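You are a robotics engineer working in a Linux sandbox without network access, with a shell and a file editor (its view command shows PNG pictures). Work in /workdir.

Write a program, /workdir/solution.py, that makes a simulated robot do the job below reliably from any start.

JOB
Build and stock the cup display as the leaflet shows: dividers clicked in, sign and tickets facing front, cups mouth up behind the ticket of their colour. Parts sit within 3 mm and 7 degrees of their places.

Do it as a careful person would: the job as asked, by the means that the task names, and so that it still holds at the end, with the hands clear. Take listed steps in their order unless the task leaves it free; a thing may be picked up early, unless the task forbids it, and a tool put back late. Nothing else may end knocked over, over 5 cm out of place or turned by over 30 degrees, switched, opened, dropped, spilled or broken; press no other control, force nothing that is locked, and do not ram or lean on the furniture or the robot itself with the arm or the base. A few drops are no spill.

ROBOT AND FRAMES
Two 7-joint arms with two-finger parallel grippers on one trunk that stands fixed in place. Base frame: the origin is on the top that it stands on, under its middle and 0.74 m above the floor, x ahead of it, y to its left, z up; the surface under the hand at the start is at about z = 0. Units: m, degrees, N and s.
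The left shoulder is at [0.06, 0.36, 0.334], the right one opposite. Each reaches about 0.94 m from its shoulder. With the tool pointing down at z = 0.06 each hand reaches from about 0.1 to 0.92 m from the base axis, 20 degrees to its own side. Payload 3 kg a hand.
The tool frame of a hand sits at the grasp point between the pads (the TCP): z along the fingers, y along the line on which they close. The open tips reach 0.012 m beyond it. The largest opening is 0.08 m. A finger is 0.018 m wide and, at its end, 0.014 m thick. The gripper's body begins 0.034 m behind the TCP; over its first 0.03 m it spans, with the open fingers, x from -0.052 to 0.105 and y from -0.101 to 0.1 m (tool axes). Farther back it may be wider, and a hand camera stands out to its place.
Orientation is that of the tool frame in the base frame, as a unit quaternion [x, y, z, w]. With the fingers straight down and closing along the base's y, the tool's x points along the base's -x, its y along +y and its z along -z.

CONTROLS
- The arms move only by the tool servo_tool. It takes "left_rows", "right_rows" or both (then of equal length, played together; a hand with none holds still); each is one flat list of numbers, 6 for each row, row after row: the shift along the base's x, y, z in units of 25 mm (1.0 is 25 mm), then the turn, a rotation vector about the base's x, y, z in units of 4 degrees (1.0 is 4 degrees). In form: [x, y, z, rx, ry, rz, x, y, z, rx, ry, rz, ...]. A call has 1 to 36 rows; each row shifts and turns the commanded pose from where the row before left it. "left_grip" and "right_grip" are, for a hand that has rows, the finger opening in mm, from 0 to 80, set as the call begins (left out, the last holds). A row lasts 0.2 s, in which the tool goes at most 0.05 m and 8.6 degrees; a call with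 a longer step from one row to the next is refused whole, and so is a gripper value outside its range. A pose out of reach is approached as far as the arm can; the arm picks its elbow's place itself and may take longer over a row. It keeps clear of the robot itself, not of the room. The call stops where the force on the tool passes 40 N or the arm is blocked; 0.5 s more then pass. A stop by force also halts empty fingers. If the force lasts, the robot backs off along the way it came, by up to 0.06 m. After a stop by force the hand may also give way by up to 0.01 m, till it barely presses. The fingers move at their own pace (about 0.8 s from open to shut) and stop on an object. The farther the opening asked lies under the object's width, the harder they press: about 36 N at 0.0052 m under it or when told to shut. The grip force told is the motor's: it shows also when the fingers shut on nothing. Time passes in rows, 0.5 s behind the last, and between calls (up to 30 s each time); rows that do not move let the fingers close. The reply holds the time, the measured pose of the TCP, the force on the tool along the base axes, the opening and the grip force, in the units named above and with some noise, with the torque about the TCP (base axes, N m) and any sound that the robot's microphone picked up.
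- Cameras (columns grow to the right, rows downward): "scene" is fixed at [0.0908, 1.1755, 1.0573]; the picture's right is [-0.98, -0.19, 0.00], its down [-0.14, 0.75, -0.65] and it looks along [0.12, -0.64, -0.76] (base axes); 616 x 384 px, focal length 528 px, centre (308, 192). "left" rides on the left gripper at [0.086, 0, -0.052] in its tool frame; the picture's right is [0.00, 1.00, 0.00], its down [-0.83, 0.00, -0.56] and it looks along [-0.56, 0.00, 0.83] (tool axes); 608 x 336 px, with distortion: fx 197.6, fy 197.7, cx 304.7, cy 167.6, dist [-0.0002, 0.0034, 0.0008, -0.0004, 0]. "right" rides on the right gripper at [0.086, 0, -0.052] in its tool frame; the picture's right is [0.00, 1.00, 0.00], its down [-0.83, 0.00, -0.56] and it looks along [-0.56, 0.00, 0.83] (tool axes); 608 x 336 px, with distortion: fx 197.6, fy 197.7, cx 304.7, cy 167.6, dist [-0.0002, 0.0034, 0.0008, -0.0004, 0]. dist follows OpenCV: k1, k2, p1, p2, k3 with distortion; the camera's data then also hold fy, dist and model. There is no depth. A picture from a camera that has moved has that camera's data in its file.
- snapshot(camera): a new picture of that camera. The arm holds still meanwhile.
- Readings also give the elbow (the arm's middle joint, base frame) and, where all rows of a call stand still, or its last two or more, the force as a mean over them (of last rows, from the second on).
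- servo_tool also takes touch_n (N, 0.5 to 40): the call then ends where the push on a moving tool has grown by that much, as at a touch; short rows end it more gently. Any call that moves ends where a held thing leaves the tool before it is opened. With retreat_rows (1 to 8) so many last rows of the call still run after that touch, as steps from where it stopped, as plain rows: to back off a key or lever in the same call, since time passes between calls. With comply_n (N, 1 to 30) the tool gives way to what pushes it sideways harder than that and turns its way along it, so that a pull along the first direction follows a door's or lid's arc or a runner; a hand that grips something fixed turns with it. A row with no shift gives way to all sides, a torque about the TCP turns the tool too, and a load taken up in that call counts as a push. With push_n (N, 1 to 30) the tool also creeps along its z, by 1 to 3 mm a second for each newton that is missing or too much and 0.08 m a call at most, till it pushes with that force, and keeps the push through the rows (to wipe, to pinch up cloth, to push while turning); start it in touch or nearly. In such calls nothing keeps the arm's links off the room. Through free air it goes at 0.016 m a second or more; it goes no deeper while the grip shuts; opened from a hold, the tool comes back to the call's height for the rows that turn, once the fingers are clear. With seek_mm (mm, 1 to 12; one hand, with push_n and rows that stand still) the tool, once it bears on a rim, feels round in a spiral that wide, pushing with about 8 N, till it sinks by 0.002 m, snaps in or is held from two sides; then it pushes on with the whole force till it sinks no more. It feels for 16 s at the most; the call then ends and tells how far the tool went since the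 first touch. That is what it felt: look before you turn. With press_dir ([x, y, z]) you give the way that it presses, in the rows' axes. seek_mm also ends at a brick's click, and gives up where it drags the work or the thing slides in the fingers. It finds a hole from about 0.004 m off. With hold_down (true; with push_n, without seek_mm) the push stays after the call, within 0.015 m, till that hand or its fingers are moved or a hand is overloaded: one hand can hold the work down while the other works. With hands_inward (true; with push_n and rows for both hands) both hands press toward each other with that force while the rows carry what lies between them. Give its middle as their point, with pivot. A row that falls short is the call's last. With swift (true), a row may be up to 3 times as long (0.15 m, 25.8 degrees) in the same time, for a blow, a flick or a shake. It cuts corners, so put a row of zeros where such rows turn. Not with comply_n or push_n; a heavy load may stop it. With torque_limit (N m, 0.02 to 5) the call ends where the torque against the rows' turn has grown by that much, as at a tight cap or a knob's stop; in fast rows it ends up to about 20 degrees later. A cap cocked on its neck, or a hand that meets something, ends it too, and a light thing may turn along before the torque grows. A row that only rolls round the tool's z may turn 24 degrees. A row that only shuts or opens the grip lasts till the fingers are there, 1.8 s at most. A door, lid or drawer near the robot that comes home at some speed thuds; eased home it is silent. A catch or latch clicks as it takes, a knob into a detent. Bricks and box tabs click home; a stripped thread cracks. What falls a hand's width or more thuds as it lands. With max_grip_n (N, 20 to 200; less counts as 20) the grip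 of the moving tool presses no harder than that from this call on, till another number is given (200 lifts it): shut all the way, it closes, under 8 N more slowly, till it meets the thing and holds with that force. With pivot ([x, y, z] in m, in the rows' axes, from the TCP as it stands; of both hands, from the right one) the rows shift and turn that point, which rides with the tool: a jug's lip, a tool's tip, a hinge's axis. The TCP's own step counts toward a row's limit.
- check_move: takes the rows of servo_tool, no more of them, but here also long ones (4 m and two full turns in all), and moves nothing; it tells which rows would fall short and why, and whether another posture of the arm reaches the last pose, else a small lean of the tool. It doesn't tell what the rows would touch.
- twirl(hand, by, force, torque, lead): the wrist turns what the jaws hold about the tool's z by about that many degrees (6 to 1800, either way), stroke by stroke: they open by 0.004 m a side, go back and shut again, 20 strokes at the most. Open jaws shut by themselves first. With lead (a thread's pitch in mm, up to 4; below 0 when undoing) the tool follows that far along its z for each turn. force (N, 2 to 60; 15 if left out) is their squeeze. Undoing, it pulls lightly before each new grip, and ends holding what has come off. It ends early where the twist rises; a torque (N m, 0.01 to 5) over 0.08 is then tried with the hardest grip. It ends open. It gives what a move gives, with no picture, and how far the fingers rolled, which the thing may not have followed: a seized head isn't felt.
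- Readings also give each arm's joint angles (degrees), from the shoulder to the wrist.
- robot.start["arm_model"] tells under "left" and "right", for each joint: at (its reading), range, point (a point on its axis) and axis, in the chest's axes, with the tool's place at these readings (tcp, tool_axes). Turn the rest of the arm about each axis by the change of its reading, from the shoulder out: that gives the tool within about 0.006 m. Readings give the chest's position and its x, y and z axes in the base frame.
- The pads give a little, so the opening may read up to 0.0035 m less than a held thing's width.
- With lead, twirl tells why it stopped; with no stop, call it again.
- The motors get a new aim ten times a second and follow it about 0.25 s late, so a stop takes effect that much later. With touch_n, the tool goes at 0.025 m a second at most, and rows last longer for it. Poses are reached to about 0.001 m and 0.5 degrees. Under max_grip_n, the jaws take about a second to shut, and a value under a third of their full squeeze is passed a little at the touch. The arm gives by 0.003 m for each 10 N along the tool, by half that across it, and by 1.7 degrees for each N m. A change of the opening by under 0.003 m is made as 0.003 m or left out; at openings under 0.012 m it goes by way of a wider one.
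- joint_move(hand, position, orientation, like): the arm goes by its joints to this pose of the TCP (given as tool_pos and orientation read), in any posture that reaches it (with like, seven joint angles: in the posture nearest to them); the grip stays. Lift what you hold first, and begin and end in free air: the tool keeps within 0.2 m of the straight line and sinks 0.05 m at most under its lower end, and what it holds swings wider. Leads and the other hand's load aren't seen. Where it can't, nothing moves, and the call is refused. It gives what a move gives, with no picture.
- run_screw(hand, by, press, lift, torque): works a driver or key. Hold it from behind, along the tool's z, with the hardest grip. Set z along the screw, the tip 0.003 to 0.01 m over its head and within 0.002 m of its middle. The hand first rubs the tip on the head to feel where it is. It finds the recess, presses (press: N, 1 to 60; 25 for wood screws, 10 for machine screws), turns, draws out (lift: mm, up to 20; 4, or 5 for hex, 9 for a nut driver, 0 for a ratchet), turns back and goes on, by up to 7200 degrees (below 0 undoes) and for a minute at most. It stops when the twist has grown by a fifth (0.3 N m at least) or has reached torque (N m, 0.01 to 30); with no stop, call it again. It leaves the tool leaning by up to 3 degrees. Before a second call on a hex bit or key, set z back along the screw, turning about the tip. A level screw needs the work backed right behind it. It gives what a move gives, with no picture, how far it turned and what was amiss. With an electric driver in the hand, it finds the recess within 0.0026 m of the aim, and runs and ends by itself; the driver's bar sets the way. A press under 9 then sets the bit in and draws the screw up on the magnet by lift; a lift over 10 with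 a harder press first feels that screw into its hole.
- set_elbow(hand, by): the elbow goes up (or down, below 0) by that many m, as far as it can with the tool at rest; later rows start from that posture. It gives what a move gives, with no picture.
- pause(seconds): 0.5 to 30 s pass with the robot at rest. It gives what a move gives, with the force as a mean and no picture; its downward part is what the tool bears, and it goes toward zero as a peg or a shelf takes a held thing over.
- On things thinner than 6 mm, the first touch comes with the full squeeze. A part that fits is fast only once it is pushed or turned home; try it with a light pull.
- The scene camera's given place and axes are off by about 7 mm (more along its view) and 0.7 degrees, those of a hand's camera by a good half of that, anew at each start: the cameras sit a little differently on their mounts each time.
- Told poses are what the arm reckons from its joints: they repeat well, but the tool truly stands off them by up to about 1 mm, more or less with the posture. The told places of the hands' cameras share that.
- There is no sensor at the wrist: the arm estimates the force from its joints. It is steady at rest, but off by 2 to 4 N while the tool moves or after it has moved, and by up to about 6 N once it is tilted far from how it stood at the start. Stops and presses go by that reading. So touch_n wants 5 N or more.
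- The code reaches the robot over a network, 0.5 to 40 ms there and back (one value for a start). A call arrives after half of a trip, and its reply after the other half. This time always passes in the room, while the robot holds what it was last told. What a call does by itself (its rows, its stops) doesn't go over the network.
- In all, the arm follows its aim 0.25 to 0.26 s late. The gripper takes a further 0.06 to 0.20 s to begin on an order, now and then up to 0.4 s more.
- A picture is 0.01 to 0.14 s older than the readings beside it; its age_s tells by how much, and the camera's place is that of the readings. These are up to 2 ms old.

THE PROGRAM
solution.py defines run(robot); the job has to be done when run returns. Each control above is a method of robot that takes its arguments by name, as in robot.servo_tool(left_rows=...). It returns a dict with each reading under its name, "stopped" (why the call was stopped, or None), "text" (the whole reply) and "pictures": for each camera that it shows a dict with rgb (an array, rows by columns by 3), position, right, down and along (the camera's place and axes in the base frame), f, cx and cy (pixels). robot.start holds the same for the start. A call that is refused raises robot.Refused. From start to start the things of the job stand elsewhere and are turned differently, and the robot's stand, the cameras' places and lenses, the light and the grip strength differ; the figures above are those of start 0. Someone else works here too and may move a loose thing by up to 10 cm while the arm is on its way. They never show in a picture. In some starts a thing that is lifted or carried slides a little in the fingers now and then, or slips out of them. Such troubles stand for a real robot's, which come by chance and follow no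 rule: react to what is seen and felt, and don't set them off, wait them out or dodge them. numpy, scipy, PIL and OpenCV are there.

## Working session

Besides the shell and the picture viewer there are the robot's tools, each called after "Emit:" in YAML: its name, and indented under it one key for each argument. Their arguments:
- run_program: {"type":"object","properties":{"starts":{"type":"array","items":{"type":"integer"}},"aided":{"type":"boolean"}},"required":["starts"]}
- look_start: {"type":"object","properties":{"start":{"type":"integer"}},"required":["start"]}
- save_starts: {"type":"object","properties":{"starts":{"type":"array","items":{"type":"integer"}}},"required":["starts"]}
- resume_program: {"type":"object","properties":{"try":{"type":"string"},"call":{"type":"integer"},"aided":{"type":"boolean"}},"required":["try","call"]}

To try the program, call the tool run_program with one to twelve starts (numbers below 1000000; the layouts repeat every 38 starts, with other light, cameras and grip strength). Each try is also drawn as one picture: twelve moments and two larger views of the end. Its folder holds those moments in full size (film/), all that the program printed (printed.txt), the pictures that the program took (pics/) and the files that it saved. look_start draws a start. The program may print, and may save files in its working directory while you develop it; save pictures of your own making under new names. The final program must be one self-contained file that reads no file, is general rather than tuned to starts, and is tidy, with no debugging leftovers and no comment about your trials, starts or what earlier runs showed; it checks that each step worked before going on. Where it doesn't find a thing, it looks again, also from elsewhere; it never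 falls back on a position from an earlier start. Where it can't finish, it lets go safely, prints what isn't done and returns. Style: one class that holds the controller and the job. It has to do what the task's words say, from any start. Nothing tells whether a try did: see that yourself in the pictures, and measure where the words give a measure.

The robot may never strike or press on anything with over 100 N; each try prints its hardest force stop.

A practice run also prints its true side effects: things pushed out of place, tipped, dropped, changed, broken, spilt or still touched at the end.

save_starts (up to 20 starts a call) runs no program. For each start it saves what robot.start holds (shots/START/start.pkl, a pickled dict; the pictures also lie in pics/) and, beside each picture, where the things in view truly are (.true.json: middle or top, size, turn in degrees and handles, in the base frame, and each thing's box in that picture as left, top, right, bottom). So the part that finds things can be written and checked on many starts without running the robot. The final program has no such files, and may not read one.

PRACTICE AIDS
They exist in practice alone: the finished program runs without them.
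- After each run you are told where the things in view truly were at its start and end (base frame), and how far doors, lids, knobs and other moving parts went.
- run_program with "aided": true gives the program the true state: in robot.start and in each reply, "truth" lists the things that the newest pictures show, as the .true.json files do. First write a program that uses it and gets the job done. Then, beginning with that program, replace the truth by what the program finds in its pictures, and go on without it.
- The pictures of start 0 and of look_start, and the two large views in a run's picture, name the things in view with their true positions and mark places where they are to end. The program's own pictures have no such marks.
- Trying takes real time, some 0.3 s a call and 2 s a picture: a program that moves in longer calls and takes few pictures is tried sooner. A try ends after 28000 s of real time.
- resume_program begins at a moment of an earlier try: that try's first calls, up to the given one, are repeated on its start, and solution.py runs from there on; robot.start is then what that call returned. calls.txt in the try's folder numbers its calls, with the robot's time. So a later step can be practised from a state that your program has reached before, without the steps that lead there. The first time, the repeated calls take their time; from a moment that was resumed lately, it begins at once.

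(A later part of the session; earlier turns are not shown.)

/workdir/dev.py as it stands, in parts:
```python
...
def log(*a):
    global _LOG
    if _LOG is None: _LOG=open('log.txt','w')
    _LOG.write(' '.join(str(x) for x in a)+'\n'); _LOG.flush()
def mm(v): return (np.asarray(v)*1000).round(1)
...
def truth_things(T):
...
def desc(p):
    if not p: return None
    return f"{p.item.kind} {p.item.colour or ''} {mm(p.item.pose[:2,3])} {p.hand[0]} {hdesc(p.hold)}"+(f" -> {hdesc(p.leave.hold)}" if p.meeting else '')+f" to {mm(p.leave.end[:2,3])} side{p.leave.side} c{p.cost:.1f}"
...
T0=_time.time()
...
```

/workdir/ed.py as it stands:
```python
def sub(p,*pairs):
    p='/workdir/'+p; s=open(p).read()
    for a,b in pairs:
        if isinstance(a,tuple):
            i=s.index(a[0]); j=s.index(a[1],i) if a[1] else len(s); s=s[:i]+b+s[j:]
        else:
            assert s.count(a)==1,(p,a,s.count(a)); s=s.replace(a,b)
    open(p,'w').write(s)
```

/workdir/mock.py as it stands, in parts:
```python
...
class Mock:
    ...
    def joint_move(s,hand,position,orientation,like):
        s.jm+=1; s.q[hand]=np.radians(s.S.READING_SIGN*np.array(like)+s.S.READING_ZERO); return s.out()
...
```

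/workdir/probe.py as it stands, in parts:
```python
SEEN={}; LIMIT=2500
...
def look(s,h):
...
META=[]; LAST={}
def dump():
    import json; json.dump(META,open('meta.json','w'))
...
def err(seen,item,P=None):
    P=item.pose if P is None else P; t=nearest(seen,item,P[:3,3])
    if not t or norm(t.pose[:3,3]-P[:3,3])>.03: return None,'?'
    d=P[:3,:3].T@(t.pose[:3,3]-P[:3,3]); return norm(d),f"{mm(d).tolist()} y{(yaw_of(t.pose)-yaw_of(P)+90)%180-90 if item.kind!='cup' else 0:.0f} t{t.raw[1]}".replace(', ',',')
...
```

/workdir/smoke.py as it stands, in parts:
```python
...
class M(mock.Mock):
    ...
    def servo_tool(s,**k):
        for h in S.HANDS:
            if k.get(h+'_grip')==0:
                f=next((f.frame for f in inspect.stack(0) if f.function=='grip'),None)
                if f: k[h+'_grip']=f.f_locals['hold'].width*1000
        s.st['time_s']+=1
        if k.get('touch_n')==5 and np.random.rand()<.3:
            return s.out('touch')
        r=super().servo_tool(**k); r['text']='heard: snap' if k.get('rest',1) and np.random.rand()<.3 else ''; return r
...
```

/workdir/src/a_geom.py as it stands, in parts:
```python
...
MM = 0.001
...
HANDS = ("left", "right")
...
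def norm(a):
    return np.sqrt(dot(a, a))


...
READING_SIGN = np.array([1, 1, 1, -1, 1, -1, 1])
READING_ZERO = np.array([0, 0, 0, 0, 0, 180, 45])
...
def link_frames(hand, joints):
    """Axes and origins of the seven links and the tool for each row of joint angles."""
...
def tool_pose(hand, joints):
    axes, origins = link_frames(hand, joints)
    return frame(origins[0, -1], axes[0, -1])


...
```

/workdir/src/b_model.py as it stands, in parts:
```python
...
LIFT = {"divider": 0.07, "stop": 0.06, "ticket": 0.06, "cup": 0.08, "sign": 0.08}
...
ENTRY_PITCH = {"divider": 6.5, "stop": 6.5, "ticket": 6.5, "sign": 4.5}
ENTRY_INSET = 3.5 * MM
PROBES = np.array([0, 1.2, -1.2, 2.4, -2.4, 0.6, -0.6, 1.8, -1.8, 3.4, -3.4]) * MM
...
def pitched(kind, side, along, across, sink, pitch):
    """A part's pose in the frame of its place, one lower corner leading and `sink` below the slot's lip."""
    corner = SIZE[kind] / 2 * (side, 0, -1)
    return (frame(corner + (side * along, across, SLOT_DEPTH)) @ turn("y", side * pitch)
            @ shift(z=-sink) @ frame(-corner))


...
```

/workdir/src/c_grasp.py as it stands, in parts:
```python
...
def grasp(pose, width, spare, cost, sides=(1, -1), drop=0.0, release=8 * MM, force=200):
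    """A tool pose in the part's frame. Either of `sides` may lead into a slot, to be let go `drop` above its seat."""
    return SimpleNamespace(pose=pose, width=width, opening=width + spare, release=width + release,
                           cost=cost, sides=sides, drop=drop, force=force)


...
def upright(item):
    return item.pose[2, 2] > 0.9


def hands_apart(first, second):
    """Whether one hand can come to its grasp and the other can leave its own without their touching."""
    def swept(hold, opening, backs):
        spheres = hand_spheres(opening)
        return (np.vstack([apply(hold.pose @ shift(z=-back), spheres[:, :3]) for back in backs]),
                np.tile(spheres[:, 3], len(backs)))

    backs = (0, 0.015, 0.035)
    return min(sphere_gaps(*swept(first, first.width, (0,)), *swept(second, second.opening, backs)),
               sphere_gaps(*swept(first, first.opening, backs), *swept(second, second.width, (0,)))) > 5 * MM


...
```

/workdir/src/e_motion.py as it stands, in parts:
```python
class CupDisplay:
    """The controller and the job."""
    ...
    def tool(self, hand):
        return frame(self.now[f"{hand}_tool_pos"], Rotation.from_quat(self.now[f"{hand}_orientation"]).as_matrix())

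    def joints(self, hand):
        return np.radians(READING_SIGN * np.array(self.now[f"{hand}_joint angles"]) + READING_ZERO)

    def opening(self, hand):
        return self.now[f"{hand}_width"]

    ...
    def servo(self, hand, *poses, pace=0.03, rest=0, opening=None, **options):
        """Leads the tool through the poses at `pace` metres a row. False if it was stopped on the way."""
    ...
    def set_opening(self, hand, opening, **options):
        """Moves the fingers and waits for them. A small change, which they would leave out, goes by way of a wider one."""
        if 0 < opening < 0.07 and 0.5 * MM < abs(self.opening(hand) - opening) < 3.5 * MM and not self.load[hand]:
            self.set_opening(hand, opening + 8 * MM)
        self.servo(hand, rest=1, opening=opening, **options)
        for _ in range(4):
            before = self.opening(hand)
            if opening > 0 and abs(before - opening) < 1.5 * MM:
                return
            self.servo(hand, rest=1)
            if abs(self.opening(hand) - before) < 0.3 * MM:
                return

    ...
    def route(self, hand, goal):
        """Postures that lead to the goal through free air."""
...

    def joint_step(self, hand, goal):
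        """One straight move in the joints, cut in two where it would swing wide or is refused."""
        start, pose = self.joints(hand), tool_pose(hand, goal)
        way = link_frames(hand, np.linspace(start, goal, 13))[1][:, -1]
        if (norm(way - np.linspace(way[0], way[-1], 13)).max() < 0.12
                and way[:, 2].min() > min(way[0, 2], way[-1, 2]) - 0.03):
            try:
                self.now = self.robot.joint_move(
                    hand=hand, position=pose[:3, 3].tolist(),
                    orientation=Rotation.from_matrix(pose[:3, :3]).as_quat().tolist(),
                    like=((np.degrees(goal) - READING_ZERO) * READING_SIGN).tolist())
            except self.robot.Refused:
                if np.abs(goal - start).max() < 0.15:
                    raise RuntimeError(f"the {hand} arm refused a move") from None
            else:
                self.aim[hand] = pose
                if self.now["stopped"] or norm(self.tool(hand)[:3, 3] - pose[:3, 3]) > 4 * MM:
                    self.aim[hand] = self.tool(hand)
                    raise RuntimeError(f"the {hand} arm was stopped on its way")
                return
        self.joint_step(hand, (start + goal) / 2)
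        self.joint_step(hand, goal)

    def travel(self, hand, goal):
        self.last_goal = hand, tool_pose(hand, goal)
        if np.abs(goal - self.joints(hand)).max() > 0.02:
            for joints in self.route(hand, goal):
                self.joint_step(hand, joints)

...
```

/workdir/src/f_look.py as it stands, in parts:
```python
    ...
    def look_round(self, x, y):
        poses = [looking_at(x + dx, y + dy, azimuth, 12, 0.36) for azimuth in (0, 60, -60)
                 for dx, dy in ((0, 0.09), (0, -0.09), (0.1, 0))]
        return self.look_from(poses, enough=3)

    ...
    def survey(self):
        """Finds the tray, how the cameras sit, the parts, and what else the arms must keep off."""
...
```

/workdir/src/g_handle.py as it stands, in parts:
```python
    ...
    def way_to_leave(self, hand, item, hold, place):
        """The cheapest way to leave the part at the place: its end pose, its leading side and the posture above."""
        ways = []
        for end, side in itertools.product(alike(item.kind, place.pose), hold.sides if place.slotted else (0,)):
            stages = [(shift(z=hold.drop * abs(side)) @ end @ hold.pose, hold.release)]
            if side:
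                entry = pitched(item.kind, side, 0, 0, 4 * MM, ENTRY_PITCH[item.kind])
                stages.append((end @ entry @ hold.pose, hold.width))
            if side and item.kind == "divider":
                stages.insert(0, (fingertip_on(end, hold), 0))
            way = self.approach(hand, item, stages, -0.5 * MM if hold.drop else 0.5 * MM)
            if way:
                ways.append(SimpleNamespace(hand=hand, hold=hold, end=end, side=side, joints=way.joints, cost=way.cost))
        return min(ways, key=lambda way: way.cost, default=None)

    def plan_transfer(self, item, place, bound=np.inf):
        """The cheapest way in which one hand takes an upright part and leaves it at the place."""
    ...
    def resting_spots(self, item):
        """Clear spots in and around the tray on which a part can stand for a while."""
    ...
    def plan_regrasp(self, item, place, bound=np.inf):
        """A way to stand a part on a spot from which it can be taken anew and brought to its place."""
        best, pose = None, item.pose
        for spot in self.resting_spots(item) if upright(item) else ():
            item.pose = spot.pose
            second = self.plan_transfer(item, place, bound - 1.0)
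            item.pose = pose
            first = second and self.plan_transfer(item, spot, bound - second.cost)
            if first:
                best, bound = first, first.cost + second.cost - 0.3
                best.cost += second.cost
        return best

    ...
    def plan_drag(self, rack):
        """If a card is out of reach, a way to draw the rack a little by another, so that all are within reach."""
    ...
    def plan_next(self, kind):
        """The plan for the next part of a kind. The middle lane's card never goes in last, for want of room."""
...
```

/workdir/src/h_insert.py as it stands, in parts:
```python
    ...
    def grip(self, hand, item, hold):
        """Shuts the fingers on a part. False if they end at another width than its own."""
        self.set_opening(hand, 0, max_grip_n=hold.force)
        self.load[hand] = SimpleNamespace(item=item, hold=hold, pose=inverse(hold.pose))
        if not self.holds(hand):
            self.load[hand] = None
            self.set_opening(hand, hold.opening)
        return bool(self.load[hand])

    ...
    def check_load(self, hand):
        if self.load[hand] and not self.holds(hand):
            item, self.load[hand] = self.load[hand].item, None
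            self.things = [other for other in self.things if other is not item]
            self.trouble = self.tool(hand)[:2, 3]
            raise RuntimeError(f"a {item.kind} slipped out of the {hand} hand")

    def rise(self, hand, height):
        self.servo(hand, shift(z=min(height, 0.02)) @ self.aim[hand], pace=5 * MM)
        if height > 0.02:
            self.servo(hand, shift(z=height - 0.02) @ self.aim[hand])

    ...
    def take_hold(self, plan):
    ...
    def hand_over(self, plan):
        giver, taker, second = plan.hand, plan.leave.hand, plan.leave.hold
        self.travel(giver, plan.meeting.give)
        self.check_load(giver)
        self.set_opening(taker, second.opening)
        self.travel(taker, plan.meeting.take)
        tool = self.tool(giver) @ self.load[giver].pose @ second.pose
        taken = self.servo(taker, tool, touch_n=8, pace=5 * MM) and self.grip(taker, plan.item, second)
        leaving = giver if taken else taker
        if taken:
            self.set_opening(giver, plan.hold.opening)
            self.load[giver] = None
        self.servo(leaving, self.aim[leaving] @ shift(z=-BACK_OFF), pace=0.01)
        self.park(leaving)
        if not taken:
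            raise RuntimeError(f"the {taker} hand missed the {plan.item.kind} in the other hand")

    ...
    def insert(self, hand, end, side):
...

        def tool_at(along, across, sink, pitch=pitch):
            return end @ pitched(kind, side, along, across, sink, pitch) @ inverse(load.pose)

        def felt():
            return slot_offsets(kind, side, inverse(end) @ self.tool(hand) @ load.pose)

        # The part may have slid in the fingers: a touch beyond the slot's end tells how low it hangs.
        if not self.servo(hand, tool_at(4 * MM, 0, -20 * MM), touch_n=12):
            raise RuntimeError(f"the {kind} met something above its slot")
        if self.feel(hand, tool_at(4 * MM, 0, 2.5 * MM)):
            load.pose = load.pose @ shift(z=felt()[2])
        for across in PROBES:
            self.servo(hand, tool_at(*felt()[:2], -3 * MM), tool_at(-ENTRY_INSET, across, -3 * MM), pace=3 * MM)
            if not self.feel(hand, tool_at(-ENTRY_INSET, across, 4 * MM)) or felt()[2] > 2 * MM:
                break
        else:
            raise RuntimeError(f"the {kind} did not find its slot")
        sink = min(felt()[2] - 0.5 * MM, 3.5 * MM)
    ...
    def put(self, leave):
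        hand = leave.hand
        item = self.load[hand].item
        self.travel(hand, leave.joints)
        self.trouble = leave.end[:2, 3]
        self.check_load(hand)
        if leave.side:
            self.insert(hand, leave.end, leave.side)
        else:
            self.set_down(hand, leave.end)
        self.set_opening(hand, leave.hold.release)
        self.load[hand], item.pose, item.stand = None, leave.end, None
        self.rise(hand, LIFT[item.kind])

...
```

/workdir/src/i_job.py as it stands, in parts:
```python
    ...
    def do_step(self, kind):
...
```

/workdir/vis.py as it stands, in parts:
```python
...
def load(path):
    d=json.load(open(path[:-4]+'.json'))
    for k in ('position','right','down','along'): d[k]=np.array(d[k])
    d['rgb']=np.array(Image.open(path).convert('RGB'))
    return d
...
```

```bash
cd /workdir && cp -r src tmp/src_ctx6 && python3 - <<'E'
from ed import sub
sub('src/e_motion.py',
 (('    def joint_step','    def travel'),'''    def joint_step(self, hand, start, goal):
        """One straight move in the joints, cut in two where it would swing wide or is refused."""
        pose = tool_pose(hand, goal)
        way = link_frames(hand, np.linspace(start, goal, 13))[1][:, -1]
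        if (norm(way - np.linspace(way[0], way[-1], 13)).max() < 0.12
                and way[:, 2].min() > min(way[0, 2], way[-1, 2]) - 0.03):
            with contextlib.suppress(self.robot.Refused):
                self.now = self.robot.joint_move(
                    hand=hand, position=pose[:3, 3].tolist(),
                    orientation=Rotation.from_matrix(pose[:3, :3]).as_quat().tolist(),
                    like=((np.degrees(goal) - READING_ZERO) * READING_SIGN).tolist())
                return self.check_arrival(hand, pose)
        if np.abs(goal - start).max() < 0.15:
            self.servo(hand, pose)
            return self.check_arrival(hand, pose)
        self.joint_step(hand, start, (start + goal) / 2)
        self.joint_step(hand, (start + goal) / 2, goal)

    def check_arrival(self, hand, pose):
        arrived = not self.now["stopped"] and norm(self.tool(hand)[:3, 3] - pose[:3, 3]) < 4 * MM
        self.aim[hand] = pose if arrived else self.tool(hand)
        if not arrived:
            self.check_load(hand)
            raise RuntimeError(f"the {hand} arm was stopped on its way")

'''),
 ("self.joint_step(hand, joints)","self.joint_step(hand, self.joints(hand), joints)"))
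sub('src/g_handle.py',
 ('''                entry = pitched(item.kind, side, 0, 0, 4 * MM, ENTRY_PITCH[item.kind])
                stages.append((end @ entry @ hold.pose, hold.width))
''','''                entries = [pitched(item.kind, side, along, 0, sink, ENTRY_PITCH[item.kind])
                           for along, sink in ((0, 4 * MM), (RIM_TOUCH, 2.5 * MM))]
                stages += [(end @ entry @ hold.pose, hold.width) for entry in entries]
'''))
sub('src/b_model.py',("ENTRY_INSET = 3.5 * MM","ENTRY_INSET, RIM_TOUCH = 3.5 * MM, 4 * MM"))
sub('src/h_insert.py',("tool_at(4 * MM, 0, -20 * MM)","tool_at(RIM_TOUCH, 0, -20 * MM)"),("tool_at(4 * MM, 0, 2.5 * MM)","tool_at(RIM_TOUCH, 0, 2.5 * MM)"))
E
./build.sh dev.py; (timeout 570 python3 plantest.py 0 1 2 3 4 5 6 7 8 9 10 11 12 13 14 15 16 17 18 ticket > tmp/p1.txt & timeout 570 python3 plantest.py 19 20 21 22 23 24 25 26 27 28 29 30 31 32 33 34 35 36 37 ticket > tmp/p2.txt; wait); cat tmp/p1.txt tmp/p2.txt | sed 's/d: s: //; s/ c: s://'
```

```text
0 y0.33 t:e2.1,e2.9,e4.0 t 4
1 y0.33 t:e2.5,e3.0,e4.1 t 5
2 y0.33 t:e2.0,e4.0,e4.2 t 4
3 y0.13 t:e2.9,stand,e1.4,e2.7 t 19
4 y-0.02 t:e2.0,e3.1,e3.4 t 12
5 y0.13 t:e2.7,stand,e1.4,e2.9 t 21
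6 y-0.07 t:DRAG[25.  0.],e2.1,e3.5,e3.2 t 14
7 y0.03 t:DRAG[25.  0.],e2.2,e3.5,e2.6 t 14
8 y0.43 t:e2.9,stand,e4.9,e4.6 t 15
9 y0.13 t:e3.2,e2.8,e2.7 t 19
10 y0.43 t:e2.9,e5.5,e4.4 t 8
11 y0.18 t:DRAG[25.  0.],e2.0,e3.3,e2.1 t 7
12 y0.03 t:e2.0,e4.0,e2.6 t 12
13 y0.03 t:e2.1,e3.0,e2.6 t 12
14 y0.13 t:e2.7,e5.3,e2.6 t 16
15 y0.43 t:e3.0,e6.2,e5.9 t 7
16 y0.33 t:e2.3,e3.2,e4.1 t 4
17 y0.13 t:e3.4,e3.1,stand,e1.5 t 24
18 y0.33 t:e2.3,e3.2,e4.2 t 5
19 y0.13 t:e2.6,e5.2,e2.6 t 16
20 y0.33 t:e2.0,e4.0,e4.3 t 5
21 y0.23 t:e2.3,e3.4,e2.9 t 10
22 y0.33 t:e2.5,e3.1,e4.1 t 5
23 y0.33 t:e2.1,e3.1,e4.0 t 4
24 y0.33 t:e2.5,e3.2,e4.1 t 5
25 y0.43 t:e3.0,e6.0,e4.5 t 8
26 y0.33 t:e2.2,e3.2,e4.1 t 5
27 y-0.07 t:DRAG[25.  0.],e2.0,e4.8,e2.9 t 12
28 y-0.07 t:e3.4,e5.6,e2.9 t 17
29 y-0.07 t:e3.4,e4.9,e3.1 t 19
30 y0.33 t:e2.0,e3.3,e4.1 t 4
31 y0.33 t:e2.3,e3.0,e4.1 t 4
32 y0.23 t:e2.4,e3.4,e3.2 t 11
33 y0.03 t:e2.1,e3.3,e2.7 t 14
34 y0.43 t:e4.7,e4.7,stand,e4.1 t 14
35 y0.03 t:e2.1,e3.3,e2.6 t 12
36 y0.03 t:e2.3,e3.3,e2.7 t 13
37 y0.03 t:e2.1,e3.7,e2.6 t 12
```

```bash
cd /workdir && python3 - <<'E'
from ed import sub
sub('src/c_grasp.py',
 ("release=width + release,\n                           cost=cost,","release=width + release,\n                           wide=min(width + 30 * MM, 0.078), cost=cost,"),
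 ("*swept(second, second.opening, backs))","*swept(second, second.wide, backs))"))
sub('src/h_insert.py',("self.set_opening(taker, second.opening)","self.set_opening(taker, second.wide)"),
 ("            self.set_opening(hand, hold.opening)\n        return bool","            self.set_opening(hand, before)\n        return bool"),
 ("        self.set_opening(hand, 0, max_grip_n=hold.force)\n","        before = self.opening(hand)\n        self.set_opening(hand, 0, max_grip_n=hold.force)\n"),
 ("        self.set_opening(hand, leave.hold.release)\n","        self.set_opening(hand, leave.opening)\n"))
sub('src/g_handle.py',
 ("        for spot in self.resting_spots(item) if upright(item) else ():","        for spot in self.resting_spots(item):"),
 ("first = second and self.plan_transfer(item, spot, bound - second.cost)","first = second and (self.plan_transfer if upright(item) else self.plan_handover)(item, spot, bound - second.cost)"),
 ("        ways = []\n        for end, side","        ways, opening = [], hold.release if place.slotted or item.kind == \"cup\" else hold.width + 16 * MM\n        for end, side"),
 ("@ end @ hold.pose, hold.release)]","@ end @ hold.pose, opening)]"),
 ("ways.append(SimpleNamespace(hand=hand, hold=hold, end=end, side=side, joints=way.joints, cost=way.cost))","ways.append(SimpleNamespace(hand=hand, hold=hold, end=end, side=side, opening=opening, **vars(way)))"))
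E
cat > drops.py <<'E'
RNG=None
_ho=CupDisplay.hand_over
def hand_over(s,plan):
    old=s.servo; n=[0]
    def servo(h,*poses,**k):
        if k.get('touch_n')==8 and h==plan.leave.hand:
            s.tag='meet'; s.look(h); g=plan.hand; META[-1]['held']=(s.tool(g)@s.load[g].pose).tolist(); META[-1]['giver']=s.tool(g).tolist(); META[-1]['gopen']=s.opening(g)
            log('  meet',err(s.truth,plan.item,s.tool(g)@s.load[g].pose)[1])
        return old(h,*poses,**k)
    s.servo=servo
    try: _ho(s,plan)
    finally: del s.servo
CupDisplay.hand_over=hand_over
def drop(s,kind,mode):
    drag=kind in('stop','ticket') and s.plan_drag(s.rack)
    if drag: s.drag(drag)
    p=s.plan_next(kind); h=p.hand; log(f"[{s.now['time_s']:.0f}s] DROP",mode,desc(p))
    s.take_hold(p)
    if mode=='lift': s.rise(h,RNG.uniform(.03,.07))
    else:
        s.rise(h,LIFT[kind]); goal=p.leave.joints
        if mode=='carry':
            way=[s.joints(h)]+s.route(h,goal); i=RNG.integers(len(way)-1); goal=way[i]+RNG.uniform(.2,.8)*(way[i+1]-way[i])
        s.travel(h,goal)
    at=s.tool(h)@s.load[h].pose
    s.servo(h,rest=3,opening=p.hold.width+4*MM); s.set_opening(h,p.hold.width+12*MM); s.load[h]=None; s.things=[t for t in s.things if t is not p.item]; s.known={}
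    s.rise(h,.05); s.tag='drop'; n=len(META); SEEN.clear()
    s.look_round(*at[:2,3])
    T=truth_things(SEEN.values()); known=[t for t in s.things if t.kind==kind]+DROPPED
    new=[t for t in T if t.kind==kind and t.colour==p.item.colour and all(norm(t.pose[:3,3]-o.pose[:3,3])>.004 for o in known)]
    for m in META[n:]: m['drop']=(kind,p.item.colour,at.tolist(),n); m['raw']=list(SEEN.values())
    log('   from',mm(at[:3,3]),'->',[(mm(t.pose[:3,3]).tolist(),t.raw) for t in new]); DROPPED.extend(new); dump()
    return p
DROPPED=[]
def run(robot):
    global RNG
    s=CupDisplay(robot); RNG=np.random.default_rng(int(abs(robot.start['left_tool_pos'][1])*1e4)+int(robot.start['pictures']['left']['f']*100))
    try:
        s.survey()
        s.do_step('divider')
        for kind,n in (('stop',3),('ticket',3),('cup',4),('sign',1)):
            for i in range(n):
                try: drop(s,kind,RNG.choice(['lift','lift','carry','above']))
                except RuntimeError as e:
                    log('   fail',e)
                    for h in HANDS:
                        if s.load[h]: s.set_opening(h,.07); s.load[h]=None
                        if s.tool(h)[2,3]<.1: s.rise(h,.05)
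    except BaseException: log('CRASH',_tb.format_exc()[-700:])
    dump(); log('end',s.now['time_s'],round(_time.time()-T0))
E
./build.sh dev.py probe.py drops.py; sed -i "s/f=next((f.frame for f in inspect.stack(0) if f.function=='grip'),None)/f=next((f.frame for f in inspect.stack(0) if f.function=='grip'),None)/" smoke.py; timeout 550 python3 smoke.py 030_start14 14 | tail -3; cut -c1-150 tmp/smoke/log.txt | grep -v "^    " | tail -20
```

```text
  ! l [521.8 309.5 220. ] e [0. 0. 0.] [-0.  0.  0.] F [0 0 0] w 20.0  ['']
  seen sign ? share 0.82
  ! l [521.  310.7 175. ] e [-0. -0.  0.] [ 0. -0.  0.] F [0 0 0] w 20.0  ['heard: snap']
  ! l [521.  310.7 140. ] e [-0. -0.  0.] [ 0. -0.  0.] F [0 0 0] w 20.0  ['heard: snap']
  ! l [521.  310.7 140. ] e [-0. -0.  0.] [ 0. -0.  0.] F [0 0 0] w 4.0  ['']
  ! l [521.  310.7 140. ] e [-0. -0.  0.] [ 0. -0.  0.] F [0 0 0] w 4.0  ['']
  ! l [521.  310.7 160. ] e [-0. -0.  0.] [ 0. -0.  0.] F [0 0 0] w 4.0  ['']
  ! l [521.  310.7 220. ] e [-0. -0.  0.] [ 0. -0.  0.] F [0 0 0] w 4.0  ['']
  ! l [382.4  47.3 234.2] e [-0.  0. -0.] [ 0.  0. -0.] F [0 0 0] w 8.0  ['']
  ! l [382.4  47.3 234.2] e [-0.  0. -0.] [ 0.  0. -0.] F [0 0 0] w 16.0  ['']
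  ! l [382.4  47.3 254.2] e [-0.  0. -0.] [-0. -0.  0.] F [0 0 0] w 16.0  ['']
  ! l [382.4  47.3 284.2] e [-0.  0. -0.] [-0. -0.  0.] F [0 0 0] w 16.0  ['']
  ! l [367.7 211.8 271.7] e [0. 0. 0.] [-0. -0.  0.] F [0 0 0] w 80.0  ['']
  ! l [367.7 211.8 271.7] e [0. 0. 0.] [-0. -0.  0.] F [0 0 0] w 80.0  ['']
  ! l [367.7  31.8 271.7] e [0. 0. 0.] [-0. -0. -0.] F [0 0 0] w 80.0  ['heard: snap']
  ! l [367.7  31.8 271.7] e [0. 0. 0.] [-0. -0. -0.] F [0 0 0] w 80.0  ['']
  ! l [467.7 121.8 271.7] e [0. 0. 0.] [ 0. -0. -0.] F [0 0 0] w 80.0  ['heard: snap']
  ! l [467.7 121.8 271.7] e [0. 0. 0.] [ 0. -0. -0.] F [0 0 0] w 80.0  ['']
   from [382.3 121.8 179.9] -> []
end 283.0 49
```

```bash
cd /workdir && (timeout 570 python3 plantest.py 1 3 6 12 19 divider > tmp/p1.txt & timeout 570 python3 plantest.py 25 27 32 33 divider > tmp/p2.txt; wait); cat tmp/p1.txt tmp/p2.txt
```

```text
1 y0.33 d:2.0,2.5,H1.1 s: t: c: s: t 4
3 y0.13 d:1.9,1.1,H1.9 s: t: c: s: t 1
6 y-0.07 d:1.1,1.4,H0.8 s: t: c: s: t 1
12 y0.03 d:1.2,1.0,H1.1 s: t: c: s: t 1
19 y0.13 d:1.1,2.5,H0.9 s: t: c: s: t 2
25 y0.43 d:2.5,3.2,2.8 s: t: c: s: t 7
27 y-0.07 d:1.8,H1.2 s: t: c: s: t 1
32 y0.23 d:1.9,2.8,2.5,H1.2 s: t: c: s: t 11
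33 y0.03 d:1.2,1.0,1.0 s: t: c: s: t 0
```

Emit:
run_program:
  starts: [1,6,12,19,25,27,32,33]
  aided: true

```text
start 1: the program ran to its end; ended at 840 s after 588 calls; force stops 0; side effects: none; picture: runs/035_start1/film.png
truly, at the start (base frame, m): front stop middle [0.159, 0.107, 0.03], turned -58.0 degrees; red price ticket middle [0.155, 0.024, 0.023], turned -58.0 degrees; small red cup middle [0.35, 0.06, 0.03], turned -90.0 degrees; small red cup middle [0.554, 0.011, 0.03], turned -121.0 degrees; front stop middle [0.196, 0.05, 0.03], turned -58.0 degrees; yellow price ticket middle [0.191, -0.034, 0.023], turned -58.0 degrees; small yellow cup middle [0.317, -0.059, 0.03], turned -81.0 degrees; small yellow cup middle [0.448, 0.215, 0.03], turned -93.0 degrees; front stop middle [0.232, -0.008, 0.03], turned -58.0 degrees; green price ticket middle [0.119, 0.081, 0.023], turned -58.0 degrees; small green cup middle [0.35, 0.148, 0.03], turned -40.0 degrees; small green cup middle [0.512, 0.117, 0.03], turned -55.0 degrees; header sign middle [0.429, 0.627, 0.08], turned -78.0 degrees; lane divider middle [0.221, 0.487, 0.023], turned -90.0 degrees; lane divider middle [0.288, 0.541, 0.023], turned -89.0 degrees; lane divider middle [0.266, 0.6, 0.004], turned 86.0 degrees
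truly, at the end (base frame, m): front stop middle [0.169, 0.31, 0.003], turned 90.0 degrees; red price ticket middle [0.155, 0.025, 0.023], turned -58.0 degrees; small red cup middle [0.267, 0.4, 0.036], turned 148.0 degrees; small red cup middle [0.267, 0.4, 0.05], turned 118.0 degrees; front stop middle [0.242, 0.146, 0.026], turned -173.0 degrees; yellow price ticket middle [0.192, -0.034, 0.023], turned -58.0 degrees; small yellow cup middle [0.317, -0.059, 0.03], turned -81.0 degrees; small yellow cup middle [0.267, 0.331, 0.036], turned 145.0 degrees; front stop middle [0.143, 0.291, 0.007], turned -168.0 degrees; green price ticket middle [0.204, 0.252, 0.031], turned -89.0 degrees; small green cup middle [0.35, 0.148, 0.03], turned -40.0 degrees; small green cup middle [0.512, 0.117, 0.03], turned -55.0 degrees; header sign middle [0.427, 0.628, 0.08], turned -78.0 degrees; lane divider middle [0.302, 0.365, 0.029], turned -90.0 degrees; lane divider middle [0.302, 0.295, 0.029], turned -90.0 degrees; lane divider middle [0.302, 0.435, 0.029], turned -90.0 degrees

start 6: the program ran to its end; ended at 840 s after 570 calls; force stops 0; side effects: none; picture: runs/035_start6/film.png
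truly, at the start (base frame, m): front stop middle [0.232, -0.264, 0.03], turned -92.0 degrees; red price ticket middle [0.182, -0.331, 0.023], turned -92.0 degrees; small red cup middle [0.35, -0.34, 0.03], turned -90.0 degrees; small red cup middle [0.445, -0.442, 0.03], turned -120.0 degrees; front stop middle [0.23, -0.332, 0.03], turned -92.0 degrees; yellow price ticket middle [0.179, -0.399, 0.023], turned -92.0 degrees; small yellow cup middle [0.335, -0.477, 0.03], turned -81.0 degrees; small yellow cup middle [0.462, -0.24, 0.03], turned -69.0 degrees; front stop middle [0.227, -0.4, 0.03], turned -92.0 degrees; green price ticket middle [0.184, -0.263, 0.023], turned -92.0 degrees; small green cup middle [0.327, -0.249, 0.03], turned -41.0 degrees; small green cup middle [0.445, -0.332, 0.03], turned -64.0 degrees; header sign middle [0.462, 0.217, 0.08], turned -101.0 degrees; lane divider middle [0.284, 0.085, 0.023], turned -92.0 degrees; lane divider middle [0.307, 0.152, 0.004], turned 97.0 degrees; lane divider middle [0.301, 0.214, 0.023], turned -96.0 degrees
truly, at the end (base frame, m): front stop middle [0.137, -0.11, 0.003], turned 159.0 degrees; red price ticket middle [0.205, -0.33, 0.023], turned -93.0 degrees; small red cup middle [0.35, -0.34, 0.03], turned -90.0 degrees; small red cup middle [0.445, -0.443, 0.03], turned -121.0 degrees; front stop middle [0.253, -0.333, 0.03], turned -93.0 degrees; yellow price ticket middle [0.226, -0.07, 0.024], turned -90.0 degrees; small yellow cup middle [0.334, -0.479, 0.03], turned -79.0 degrees; small yellow cup middle [0.444, -0.156, 0.03], turned -72.0 degrees; front stop middle [0.249, -0.401, 0.03], turned -93.0 degrees; green price ticket middle [0.209, -0.262, 0.023], turned -93.0 degrees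; small green cup middle [0.327, -0.249, 0.03], turned -41.0 degrees; small green cup middle [0.445, -0.332, 0.03], turned -64.0 degrees; header sign middle [0.377, 0.177, 0.013], turned -95.0 degrees; lane divider middle [0.303, -0.105, 0.029], turned -90.0 degrees; lane divider middle [0.302, 0.035, 0.029], turned -90.0 degrees; lane divider middle [0.303, -0.175, 0.029], turned -90.0 degrees
Trying again: the divider jams in its slot.

start 12: the program ran to its end; ended at 546 s after 382 calls; force stops 0; side effects: cups divider is still touched; picture: runs/035_start12/film.png
truly, at the start (base frame, m): front stop middle [0.246, -0.172, 0.03], turned -95.0 degrees; red price ticket middle [0.192, -0.235, 0.023], turned -95.0 degrees; small red cup middle [0.314, -0.24, 0.03], turned -93.0 degrees; small red cup middle [0.458, -0.336, 0.03], turned -138.0 degrees; front stop middle [0.239, -0.24, 0.03], turned -95.0 degrees; yellow price ticket middle [0.185, -0.303, 0.023], turned -95.0 degrees; small yellow cup middle [0.36, -0.331, 0.03], turned -72.0 degrees; small yellow cup middle [0.45, -0.099, 0.03], turned -88.0 degrees; front stop middle [0.233, -0.307, 0.03], turned -95.0 degrees; green price ticket middle [0.198, -0.167, 0.023], turned -95.0 degrees; small green cup middle [0.337, -0.15, 0.03], turned -38.0 degrees; small green cup middle [0.436, -0.225, 0.03], turned -86.0 degrees; header sign middle [0.426, 0.32, 0.08], turned -101.0 degrees; lane divider middle [0.258, 0.202, 0.023], turned -65.0 degrees; lane divider middle [0.275, 0.258, 0.023], turned -90.0 degrees; lane divider middle [0.292, 0.297, 0.004], turned -85.0 degrees
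truly, at the end (base frame, m): front stop middle [0.246, -0.172, 0.03], turned -95.0 degrees; red price ticket middle [0.192, -0.235, 0.023], turned -95.0 degrees; small red cup middle [0.314, -0.24, 0.03], turned -93.0 degrees; small red cup middle [0.458, -0.336, 0.03], turned -138.0 degrees; front stop middle [0.239, -0.24, 0.03], turned -95.0 degrees; yellow price ticket middle [0.185, -0.303, 0.023], turned -95.0 degrees; small yellow cup middle [0.36, -0.331, 0.03], turned -72.0 degrees; small yellow cup middle [0.45, -0.099, 0.03], turned -88.0 degrees; front stop middle [0.233, -0.307, 0.03], turned -95.0 degrees; green price ticket middle [0.198, -0.167, 0.023], turned -95.0 degrees; small green cup middle [0.337, -0.15, 0.03], turned -38.0 degrees; small green cup middle [0.436, -0.225, 0.03], turned -86.0 degrees; header sign middle [0.426, 0.32, 0.08], turned -101.0 degrees; lane divider middle [0.301, -0.075, 0.029], turned -90.0 degrees; lane divider middle [0.302, -0.005, 0.029], turned -90.0 degrees; lane divider middle [0.302, 0.136, 0.033], turned -90.0 degrees
Trying again: the left hand missed the divider in the other hand.
Trying again: the left hand missed the divider in the other hand.
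Trying again: the right arm was stopped on its way.
Trying again: the divider jams in its slot.

start 19: the program ran to its end; ended at 772 s after 580 calls; force stops 0; side effects: none; picture: runs/035_start19/film.png
truly, at the start (base frame, m): front stop middle [0.248, -0.078, 0.03], turned -118.0 degrees; red price ticket middle [0.174, -0.116, 0.023], turned -118.0 degrees; small red cup middle [0.356, -0.142, 0.03], turned -94.0 degrees; small red cup middle [0.451, -0.233, 0.03], turned -133.0 degrees; front stop middle [0.216, -0.138, 0.03], turned -118.0 degrees; yellow price ticket middle [0.142, -0.176, 0.023], turned -118.0 degrees; small yellow cup middle [0.354, -0.232, 0.03], turned -74.0 degrees; small yellow cup middle [0.448, 0.009, 0.03], turned -95.0 degrees; front stop middle [0.185, -0.198, 0.03], turned -118.0 degrees; green price ticket middle [0.206, -0.056, 0.023], turned -118.0 degrees; small green cup middle [0.35, -0.052, 0.03], turned -40.0 degrees; small green cup middle [0.448, -0.112, 0.03], turned -84.0 degrees; header sign middle [0.442, 0.426, 0.08], turned -81.0 degrees; lane divider middle [0.221, 0.325, 0.004], turned 87.0 degrees; lane divider middle [0.268, 0.372, 0.023], turned -91.0 degrees; lane divider middle [0.256, 0.416, 0.023], turned -95.0 degrees
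truly, at the end (base frame, m): front stop middle [0.248, -0.079, 0.03], turned -118.0 degrees; red price ticket middle [0.173, -0.116, 0.023], turned -118.0 degrees; small red cup middle [0.404, -0.039, 0.03], turned 20.0 degrees; small red cup middle [0.451, -0.23, 0.03], turned -133.0 degrees; front stop middle [0.216, -0.138, 0.03], turned -118.0 degrees; yellow price ticket middle [0.141, -0.177, 0.023], turned -118.0 degrees; small yellow cup middle [0.36, -0.225, 0.03], turned -73.0 degrees; small yellow cup middle [0.265, 0.131, 0.036], turned -33.0 degrees; front stop middle [0.183, -0.199, 0.03], turned -118.0 degrees; green price ticket middle [0.189, -0.023, 0.012], turned -118.0 degrees; small green cup middle [0.349, -0.057, 0.03], turned -49.0 degrees; small green cup middle [0.448, -0.112, 0.03], turned -84.0 degrees; header sign middle [0.389, 0.138, 0.087], turned -90.0 degrees; lane divider middle [0.302, 0.235, 0.029], turned -90.0 degrees; lane divider middle [0.302, 0.025, 0.029], turned -90.0 degrees; lane divider middle [0.302, 0.095, 0.029], turned -90.0 degrees
Trying again: the right hand missed a divider.

start 25: the program ran to its end; ended at 948 s after 621 calls; force stops 0; side effects: none; picture: runs/035_start25/film.png
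truly, at the start (base frame, m): front stop middle [0.203, 0.227, 0.03], turned -94.0 degrees; red price ticket middle [0.149, 0.163, 0.023], turned -94.0 degrees; small red cup middle [0.334, 0.16, 0.03], turned -84.0 degrees; small red cup middle [0.45, 0.055, 0.03], turned -113.0 degrees; front stop middle [0.197, 0.159, 0.03], turned -94.0 degrees; yellow price ticket middle [0.144, 0.095, 0.023], turned -94.0 degrees; small yellow cup middle [0.346, 0.082, 0.03], turned -86.0 degrees; small yellow cup middle [0.483, 0.275, 0.03], turned -98.0 degrees; front stop middle [0.192, 0.092, 0.03], turned -94.0 degrees; green price ticket middle [0.155, 0.231, 0.023], turned -94.0 degrees; small green cup middle [0.35, 0.248, 0.03], turned -40.0 degrees; small green cup middle [0.477, 0.181, 0.03], turned -71.0 degrees; header sign middle [0.414, 0.741, 0.08], turned -87.0 degrees; lane divider middle [0.219, 0.616, 0.023], turned -82.0 degrees; lane divider middle [0.3, 0.661, 0.023], turned -90.0 degrees; lane divider middle [0.253, 0.696, 0.023], turned -88.0 degrees
truly, at the end (base frame, m): front stop middle [0.255, 0.432, 0.018], turned -15.0 degrees; red price ticket middle [0.149, 0.163, 0.023], turned -94.0 degrees; small red cup middle [0.334, 0.16, 0.03], turned -84.0 degrees; small red cup middle [0.45, 0.055, 0.03], turned -113.0 degrees; front stop middle [0.259, 0.431, 0.009], turned 94.0 degrees; yellow price ticket middle [0.143, 0.096, 0.023], turned -94.0 degrees; small yellow cup middle [0.306, 0.432, 0.036], turned 107.0 degrees; small yellow cup middle [0.427, 0.316, 0.03], turned -82.0 degrees; front stop middle [0.191, 0.092, 0.03], turned -94.0 degrees; green price ticket middle [0.154, 0.232, 0.023], turned -95.0 degrees; small green cup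 middle [0.349, 0.252, 0.03], turned -42.0 degrees; small green cup middle [0.373, 0.308, 0.067], turned -125.0 degrees; header sign middle [0.396, 0.507, 0.039], turned -79.0 degrees; lane divider middle [0.302, 0.465, 0.029], turned -90.0 degrees; lane divider middle [0.302, 0.395, 0.029], turned -90.0 degrees; lane divider middle [0.302, 0.325, 0.029], turned -90.0 degrees
Trying again: the divider jams in its slot.

start 27: the program ran to its end; ended at 383 s after 357 calls; force stops 0; side effects: none; picture: runs/035_start27/film.png
truly, at the start (base frame, m): front stop middle [0.265, -0.287, 0.03], turned -102.0 degrees; red price ticket middle [0.203, -0.344, 0.023], turned -102.0 degrees; small red cup middle [0.35, -0.34, 0.03], turned -90.0 degrees; small red cup middle [0.514, -0.437, 0.03], turned -99.0 degrees; front stop middle [0.25, -0.354, 0.03], turned -102.0 degrees; yellow price ticket middle [0.189, -0.41, 0.023], turned -102.0 degrees; small yellow cup middle [0.353, -0.475, 0.03], turned -51.0 degrees; small yellow cup middle [0.442, -0.252, 0.03], turned -90.0 degrees; front stop middle [0.236, -0.42, 0.03], turned -102.0 degrees; green price ticket middle [0.218, -0.277, 0.023], turned -102.0 degrees; small green cup middle [0.35, -0.252, 0.03], turned -40.0 degrees; small green cup middle [0.442, -0.34, 0.03], turned -65.0 degrees; header sign middle [0.396, 0.222, 0.08], turned -90.0 degrees; lane divider middle [0.184, 0.174, 0.023], turned -88.0 degrees; lane divider middle [0.279, 0.303, 0.004], turned -85.0 degrees; lantern post middle [0.441, -0.578, 0.079], turned 90.0 degrees
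truly, at the end (base frame, m): front stop middle [0.265, -0.287, 0.03], turned -102.0 degrees; red price ticket middle [0.203, -0.344, 0.023], turned -102.0 degrees; small red cup middle [0.35, -0.34, 0.03], turned -90.0 degrees; small red cup middle [0.514, -0.437, 0.03], turned -99.0 degrees; front stop middle [0.25, -0.354, 0.03], turned -102.0 degrees; yellow price ticket middle [0.189, -0.41, 0.023], turned -102.0 degrees; small yellow cup middle [0.353, -0.475, 0.03], turned -51.0 degrees; small yellow cup middle [0.442, -0.252, 0.03], turned -90.0 degrees; front stop middle [0.236, -0.42, 0.03], turned -102.0 degrees; green price ticket middle [0.218, -0.277, 0.023], turned -102.0 degrees; small green cup middle [0.35, -0.252, 0.03], turned -40.0 degrees; small green cup middle [0.442, -0.34, 0.03], turned -65.0 degrees; header sign middle [0.396, 0.222, 0.08], turned -90.0 degrees; lane divider middle [0.286, 0.121, 0.023], turned -94.0 degrees; lane divider middle [0.184, 0.174, 0.023], turned -88.0 degrees; lane divider middle [0.286, 0.204, 0.023], turned -90.0 degrees
Trying again: no way to bring a divider to its place.
Trying again: no way to bring a divider to its place.
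Trying again: no way to bring a divider to its place.
Trying again: no way to bring a divider to its place.

start 32: the program ran to its end; ended at 772 s after 547 calls; force stops 0; side effects: none; picture: runs/035_start32/film.png
truly, at the start (base frame, m): front stop middle [0.156, 0.069, 0.03], turned -89.0 degrees; red price ticket middle [0.109, 0.0, 0.023], turned -89.0 degrees; small red cup middle [0.311, -0.041, 0.03], turned -83.0 degrees; small red cup middle [0.455, -0.15, 0.03], turned -146.0 degrees; front stop middle [0.157, 0.001, 0.03], turned -89.0 degrees; yellow price ticket middle [0.111, -0.068, 0.023], turned -89.0 degrees; small yellow cup middle [0.354, -0.169, 0.03], turned -85.0 degrees; small yellow cup middle [0.466, 0.091, 0.03], turned -81.0 degrees; green price ticket middle [0.108, 0.068, 0.023], turned -89.0 degrees; small green cup middle [0.35, 0.048, 0.03], turned -40.0 degrees; small green cup middle [0.444, -0.006, 0.03], turned -69.0 degrees; header sign middle [0.455, 0.491, 0.08], turned -97.0 degrees; lane divider middle [0.251, 0.406, 0.023], turned -84.0 degrees; lane divider middle [0.216, 0.449, 0.023], turned -97.0 degrees; lane divider middle [0.294, 0.516, 0.004], turned 84.0 degrees; lane divider middle [0.24, 0.572, 0.023], turned -91.0 degrees
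truly, at the end (base frame, m): front stop middle [0.264, 0.302, 0.009], turned -5.0 degrees; red price ticket middle [0.109, -0.001, 0.023], turned -88.0 degrees; small red cup middle [0.308, 0.086, 0.03], turned -111.0 degrees; small red cup middle [0.455, -0.151, 0.03], turned -144.0 degrees; yellow price ticket middle [0.232, -0.073, 0.003], turned 173.0 degrees; small yellow cup middle [0.255, 0.225, 0.036], turned -23.0 degrees; small yellow cup middle [0.421, 0.128, 0.03], turned -63.0 degrees; green price ticket middle [0.193, 0.061, 0.003], turned 90.0 degrees; small green cup middle [0.351, 0.047, 0.03], turned -39.0 degrees; small green cup middle [0.444, -0.006, 0.03], turned -69.0 degrees; header sign middle [0.505, 0.415, 0.014], turned -103.0 degrees; lane divider middle [0.302, 0.265, 0.029], turned -90.0 degrees; lane divider middle [0.302, 0.195, 0.029], turned -90.0 degrees; lane divider middle [0.302, 0.335, 0.029], turned -90.0 degrees; lane divider middle [0.302, 0.125, 0.029], turned -90.0 degrees; header holder middle [0.456, 0.491, 0.009], turned -97.0 degrees

start 33: the program ran to its end; ended at 742 s after 527 calls; force stops 0; side effects: none; picture: runs/035_start33/film.png
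truly, at the start (base frame, m): front stop middle [0.205, -0.173, 0.03], turned -76.0 degrees; red price ticket middle [0.175, -0.251, 0.023], turned -76.0 degrees; small red cup middle [0.35, -0.24, 0.03], turned -90.0 degrees; small red cup middle [0.491, -0.354, 0.03], turned -102.0 degrees; front stop middle [0.221, -0.24, 0.03], turned -76.0 degrees; yellow price ticket middle [0.191, -0.317, 0.023], turned -76.0 degrees; small yellow cup middle [0.342, -0.329, 0.03], turned -75.0 degrees; small yellow cup middle [0.473, -0.088, 0.03], turned -115.0 degrees; front stop middle [0.237, -0.306, 0.03], turned -76.0 degrees; green price ticket middle [0.159, -0.185, 0.023], turned -76.0 degrees; small green cup middle [0.35, -0.152, 0.03], turned -40.0 degrees; small green cup middle [0.495, -0.255, 0.03], turned -52.0 degrees; header sign middle [0.406, 0.295, 0.08], turned -91.0 degrees; lane divider middle [0.209, 0.191, 0.023], turned -75.0 degrees; lane divider middle [0.284, 0.253, 0.023], turned -98.0 degrees; lane divider middle [0.26, 0.301, 0.023], turned -88.0 degrees
truly, at the end (base frame, m): front stop middle [0.223, 0.273, 0.025], turned 93.0 degrees; red price ticket middle [0.175, -0.251, 0.023], turned -77.0 degrees; small red cup middle [0.351, -0.235, 0.03], turned -92.0 degrees; small red cup middle [0.49, -0.355, 0.03], turned -103.0 degrees; front stop middle [0.221, -0.24, 0.03], turned -77.0 degrees; yellow price ticket middle [0.205, 0.02, 0.031], turned -90.0 degrees; small yellow cup middle [0.34, -0.324, 0.03], turned -73.0 degrees; small yellow cup middle [0.475, -0.091, 0.03], turned -116.0 degrees; front stop middle [0.237, -0.306, 0.03], turned -77.0 degrees; green price ticket middle [0.159, -0.185, 0.023], turned -76.0 degrees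; small green cup middle [0.35, -0.152, 0.03], turned -40.0 degrees; small green cup middle [0.495, -0.255, 0.03], turned -52.0 degrees; header sign middle [0.384, 0.031, 0.087], turned -90.0 degrees; lane divider middle [0.303, 0.065, 0.029], turned -90.0 degrees; lane divider middle [0.303, -0.005, 0.029], turned -90.0 degrees; lane divider middle [0.303, -0.075, 0.029], turned -90.0 degrees
```

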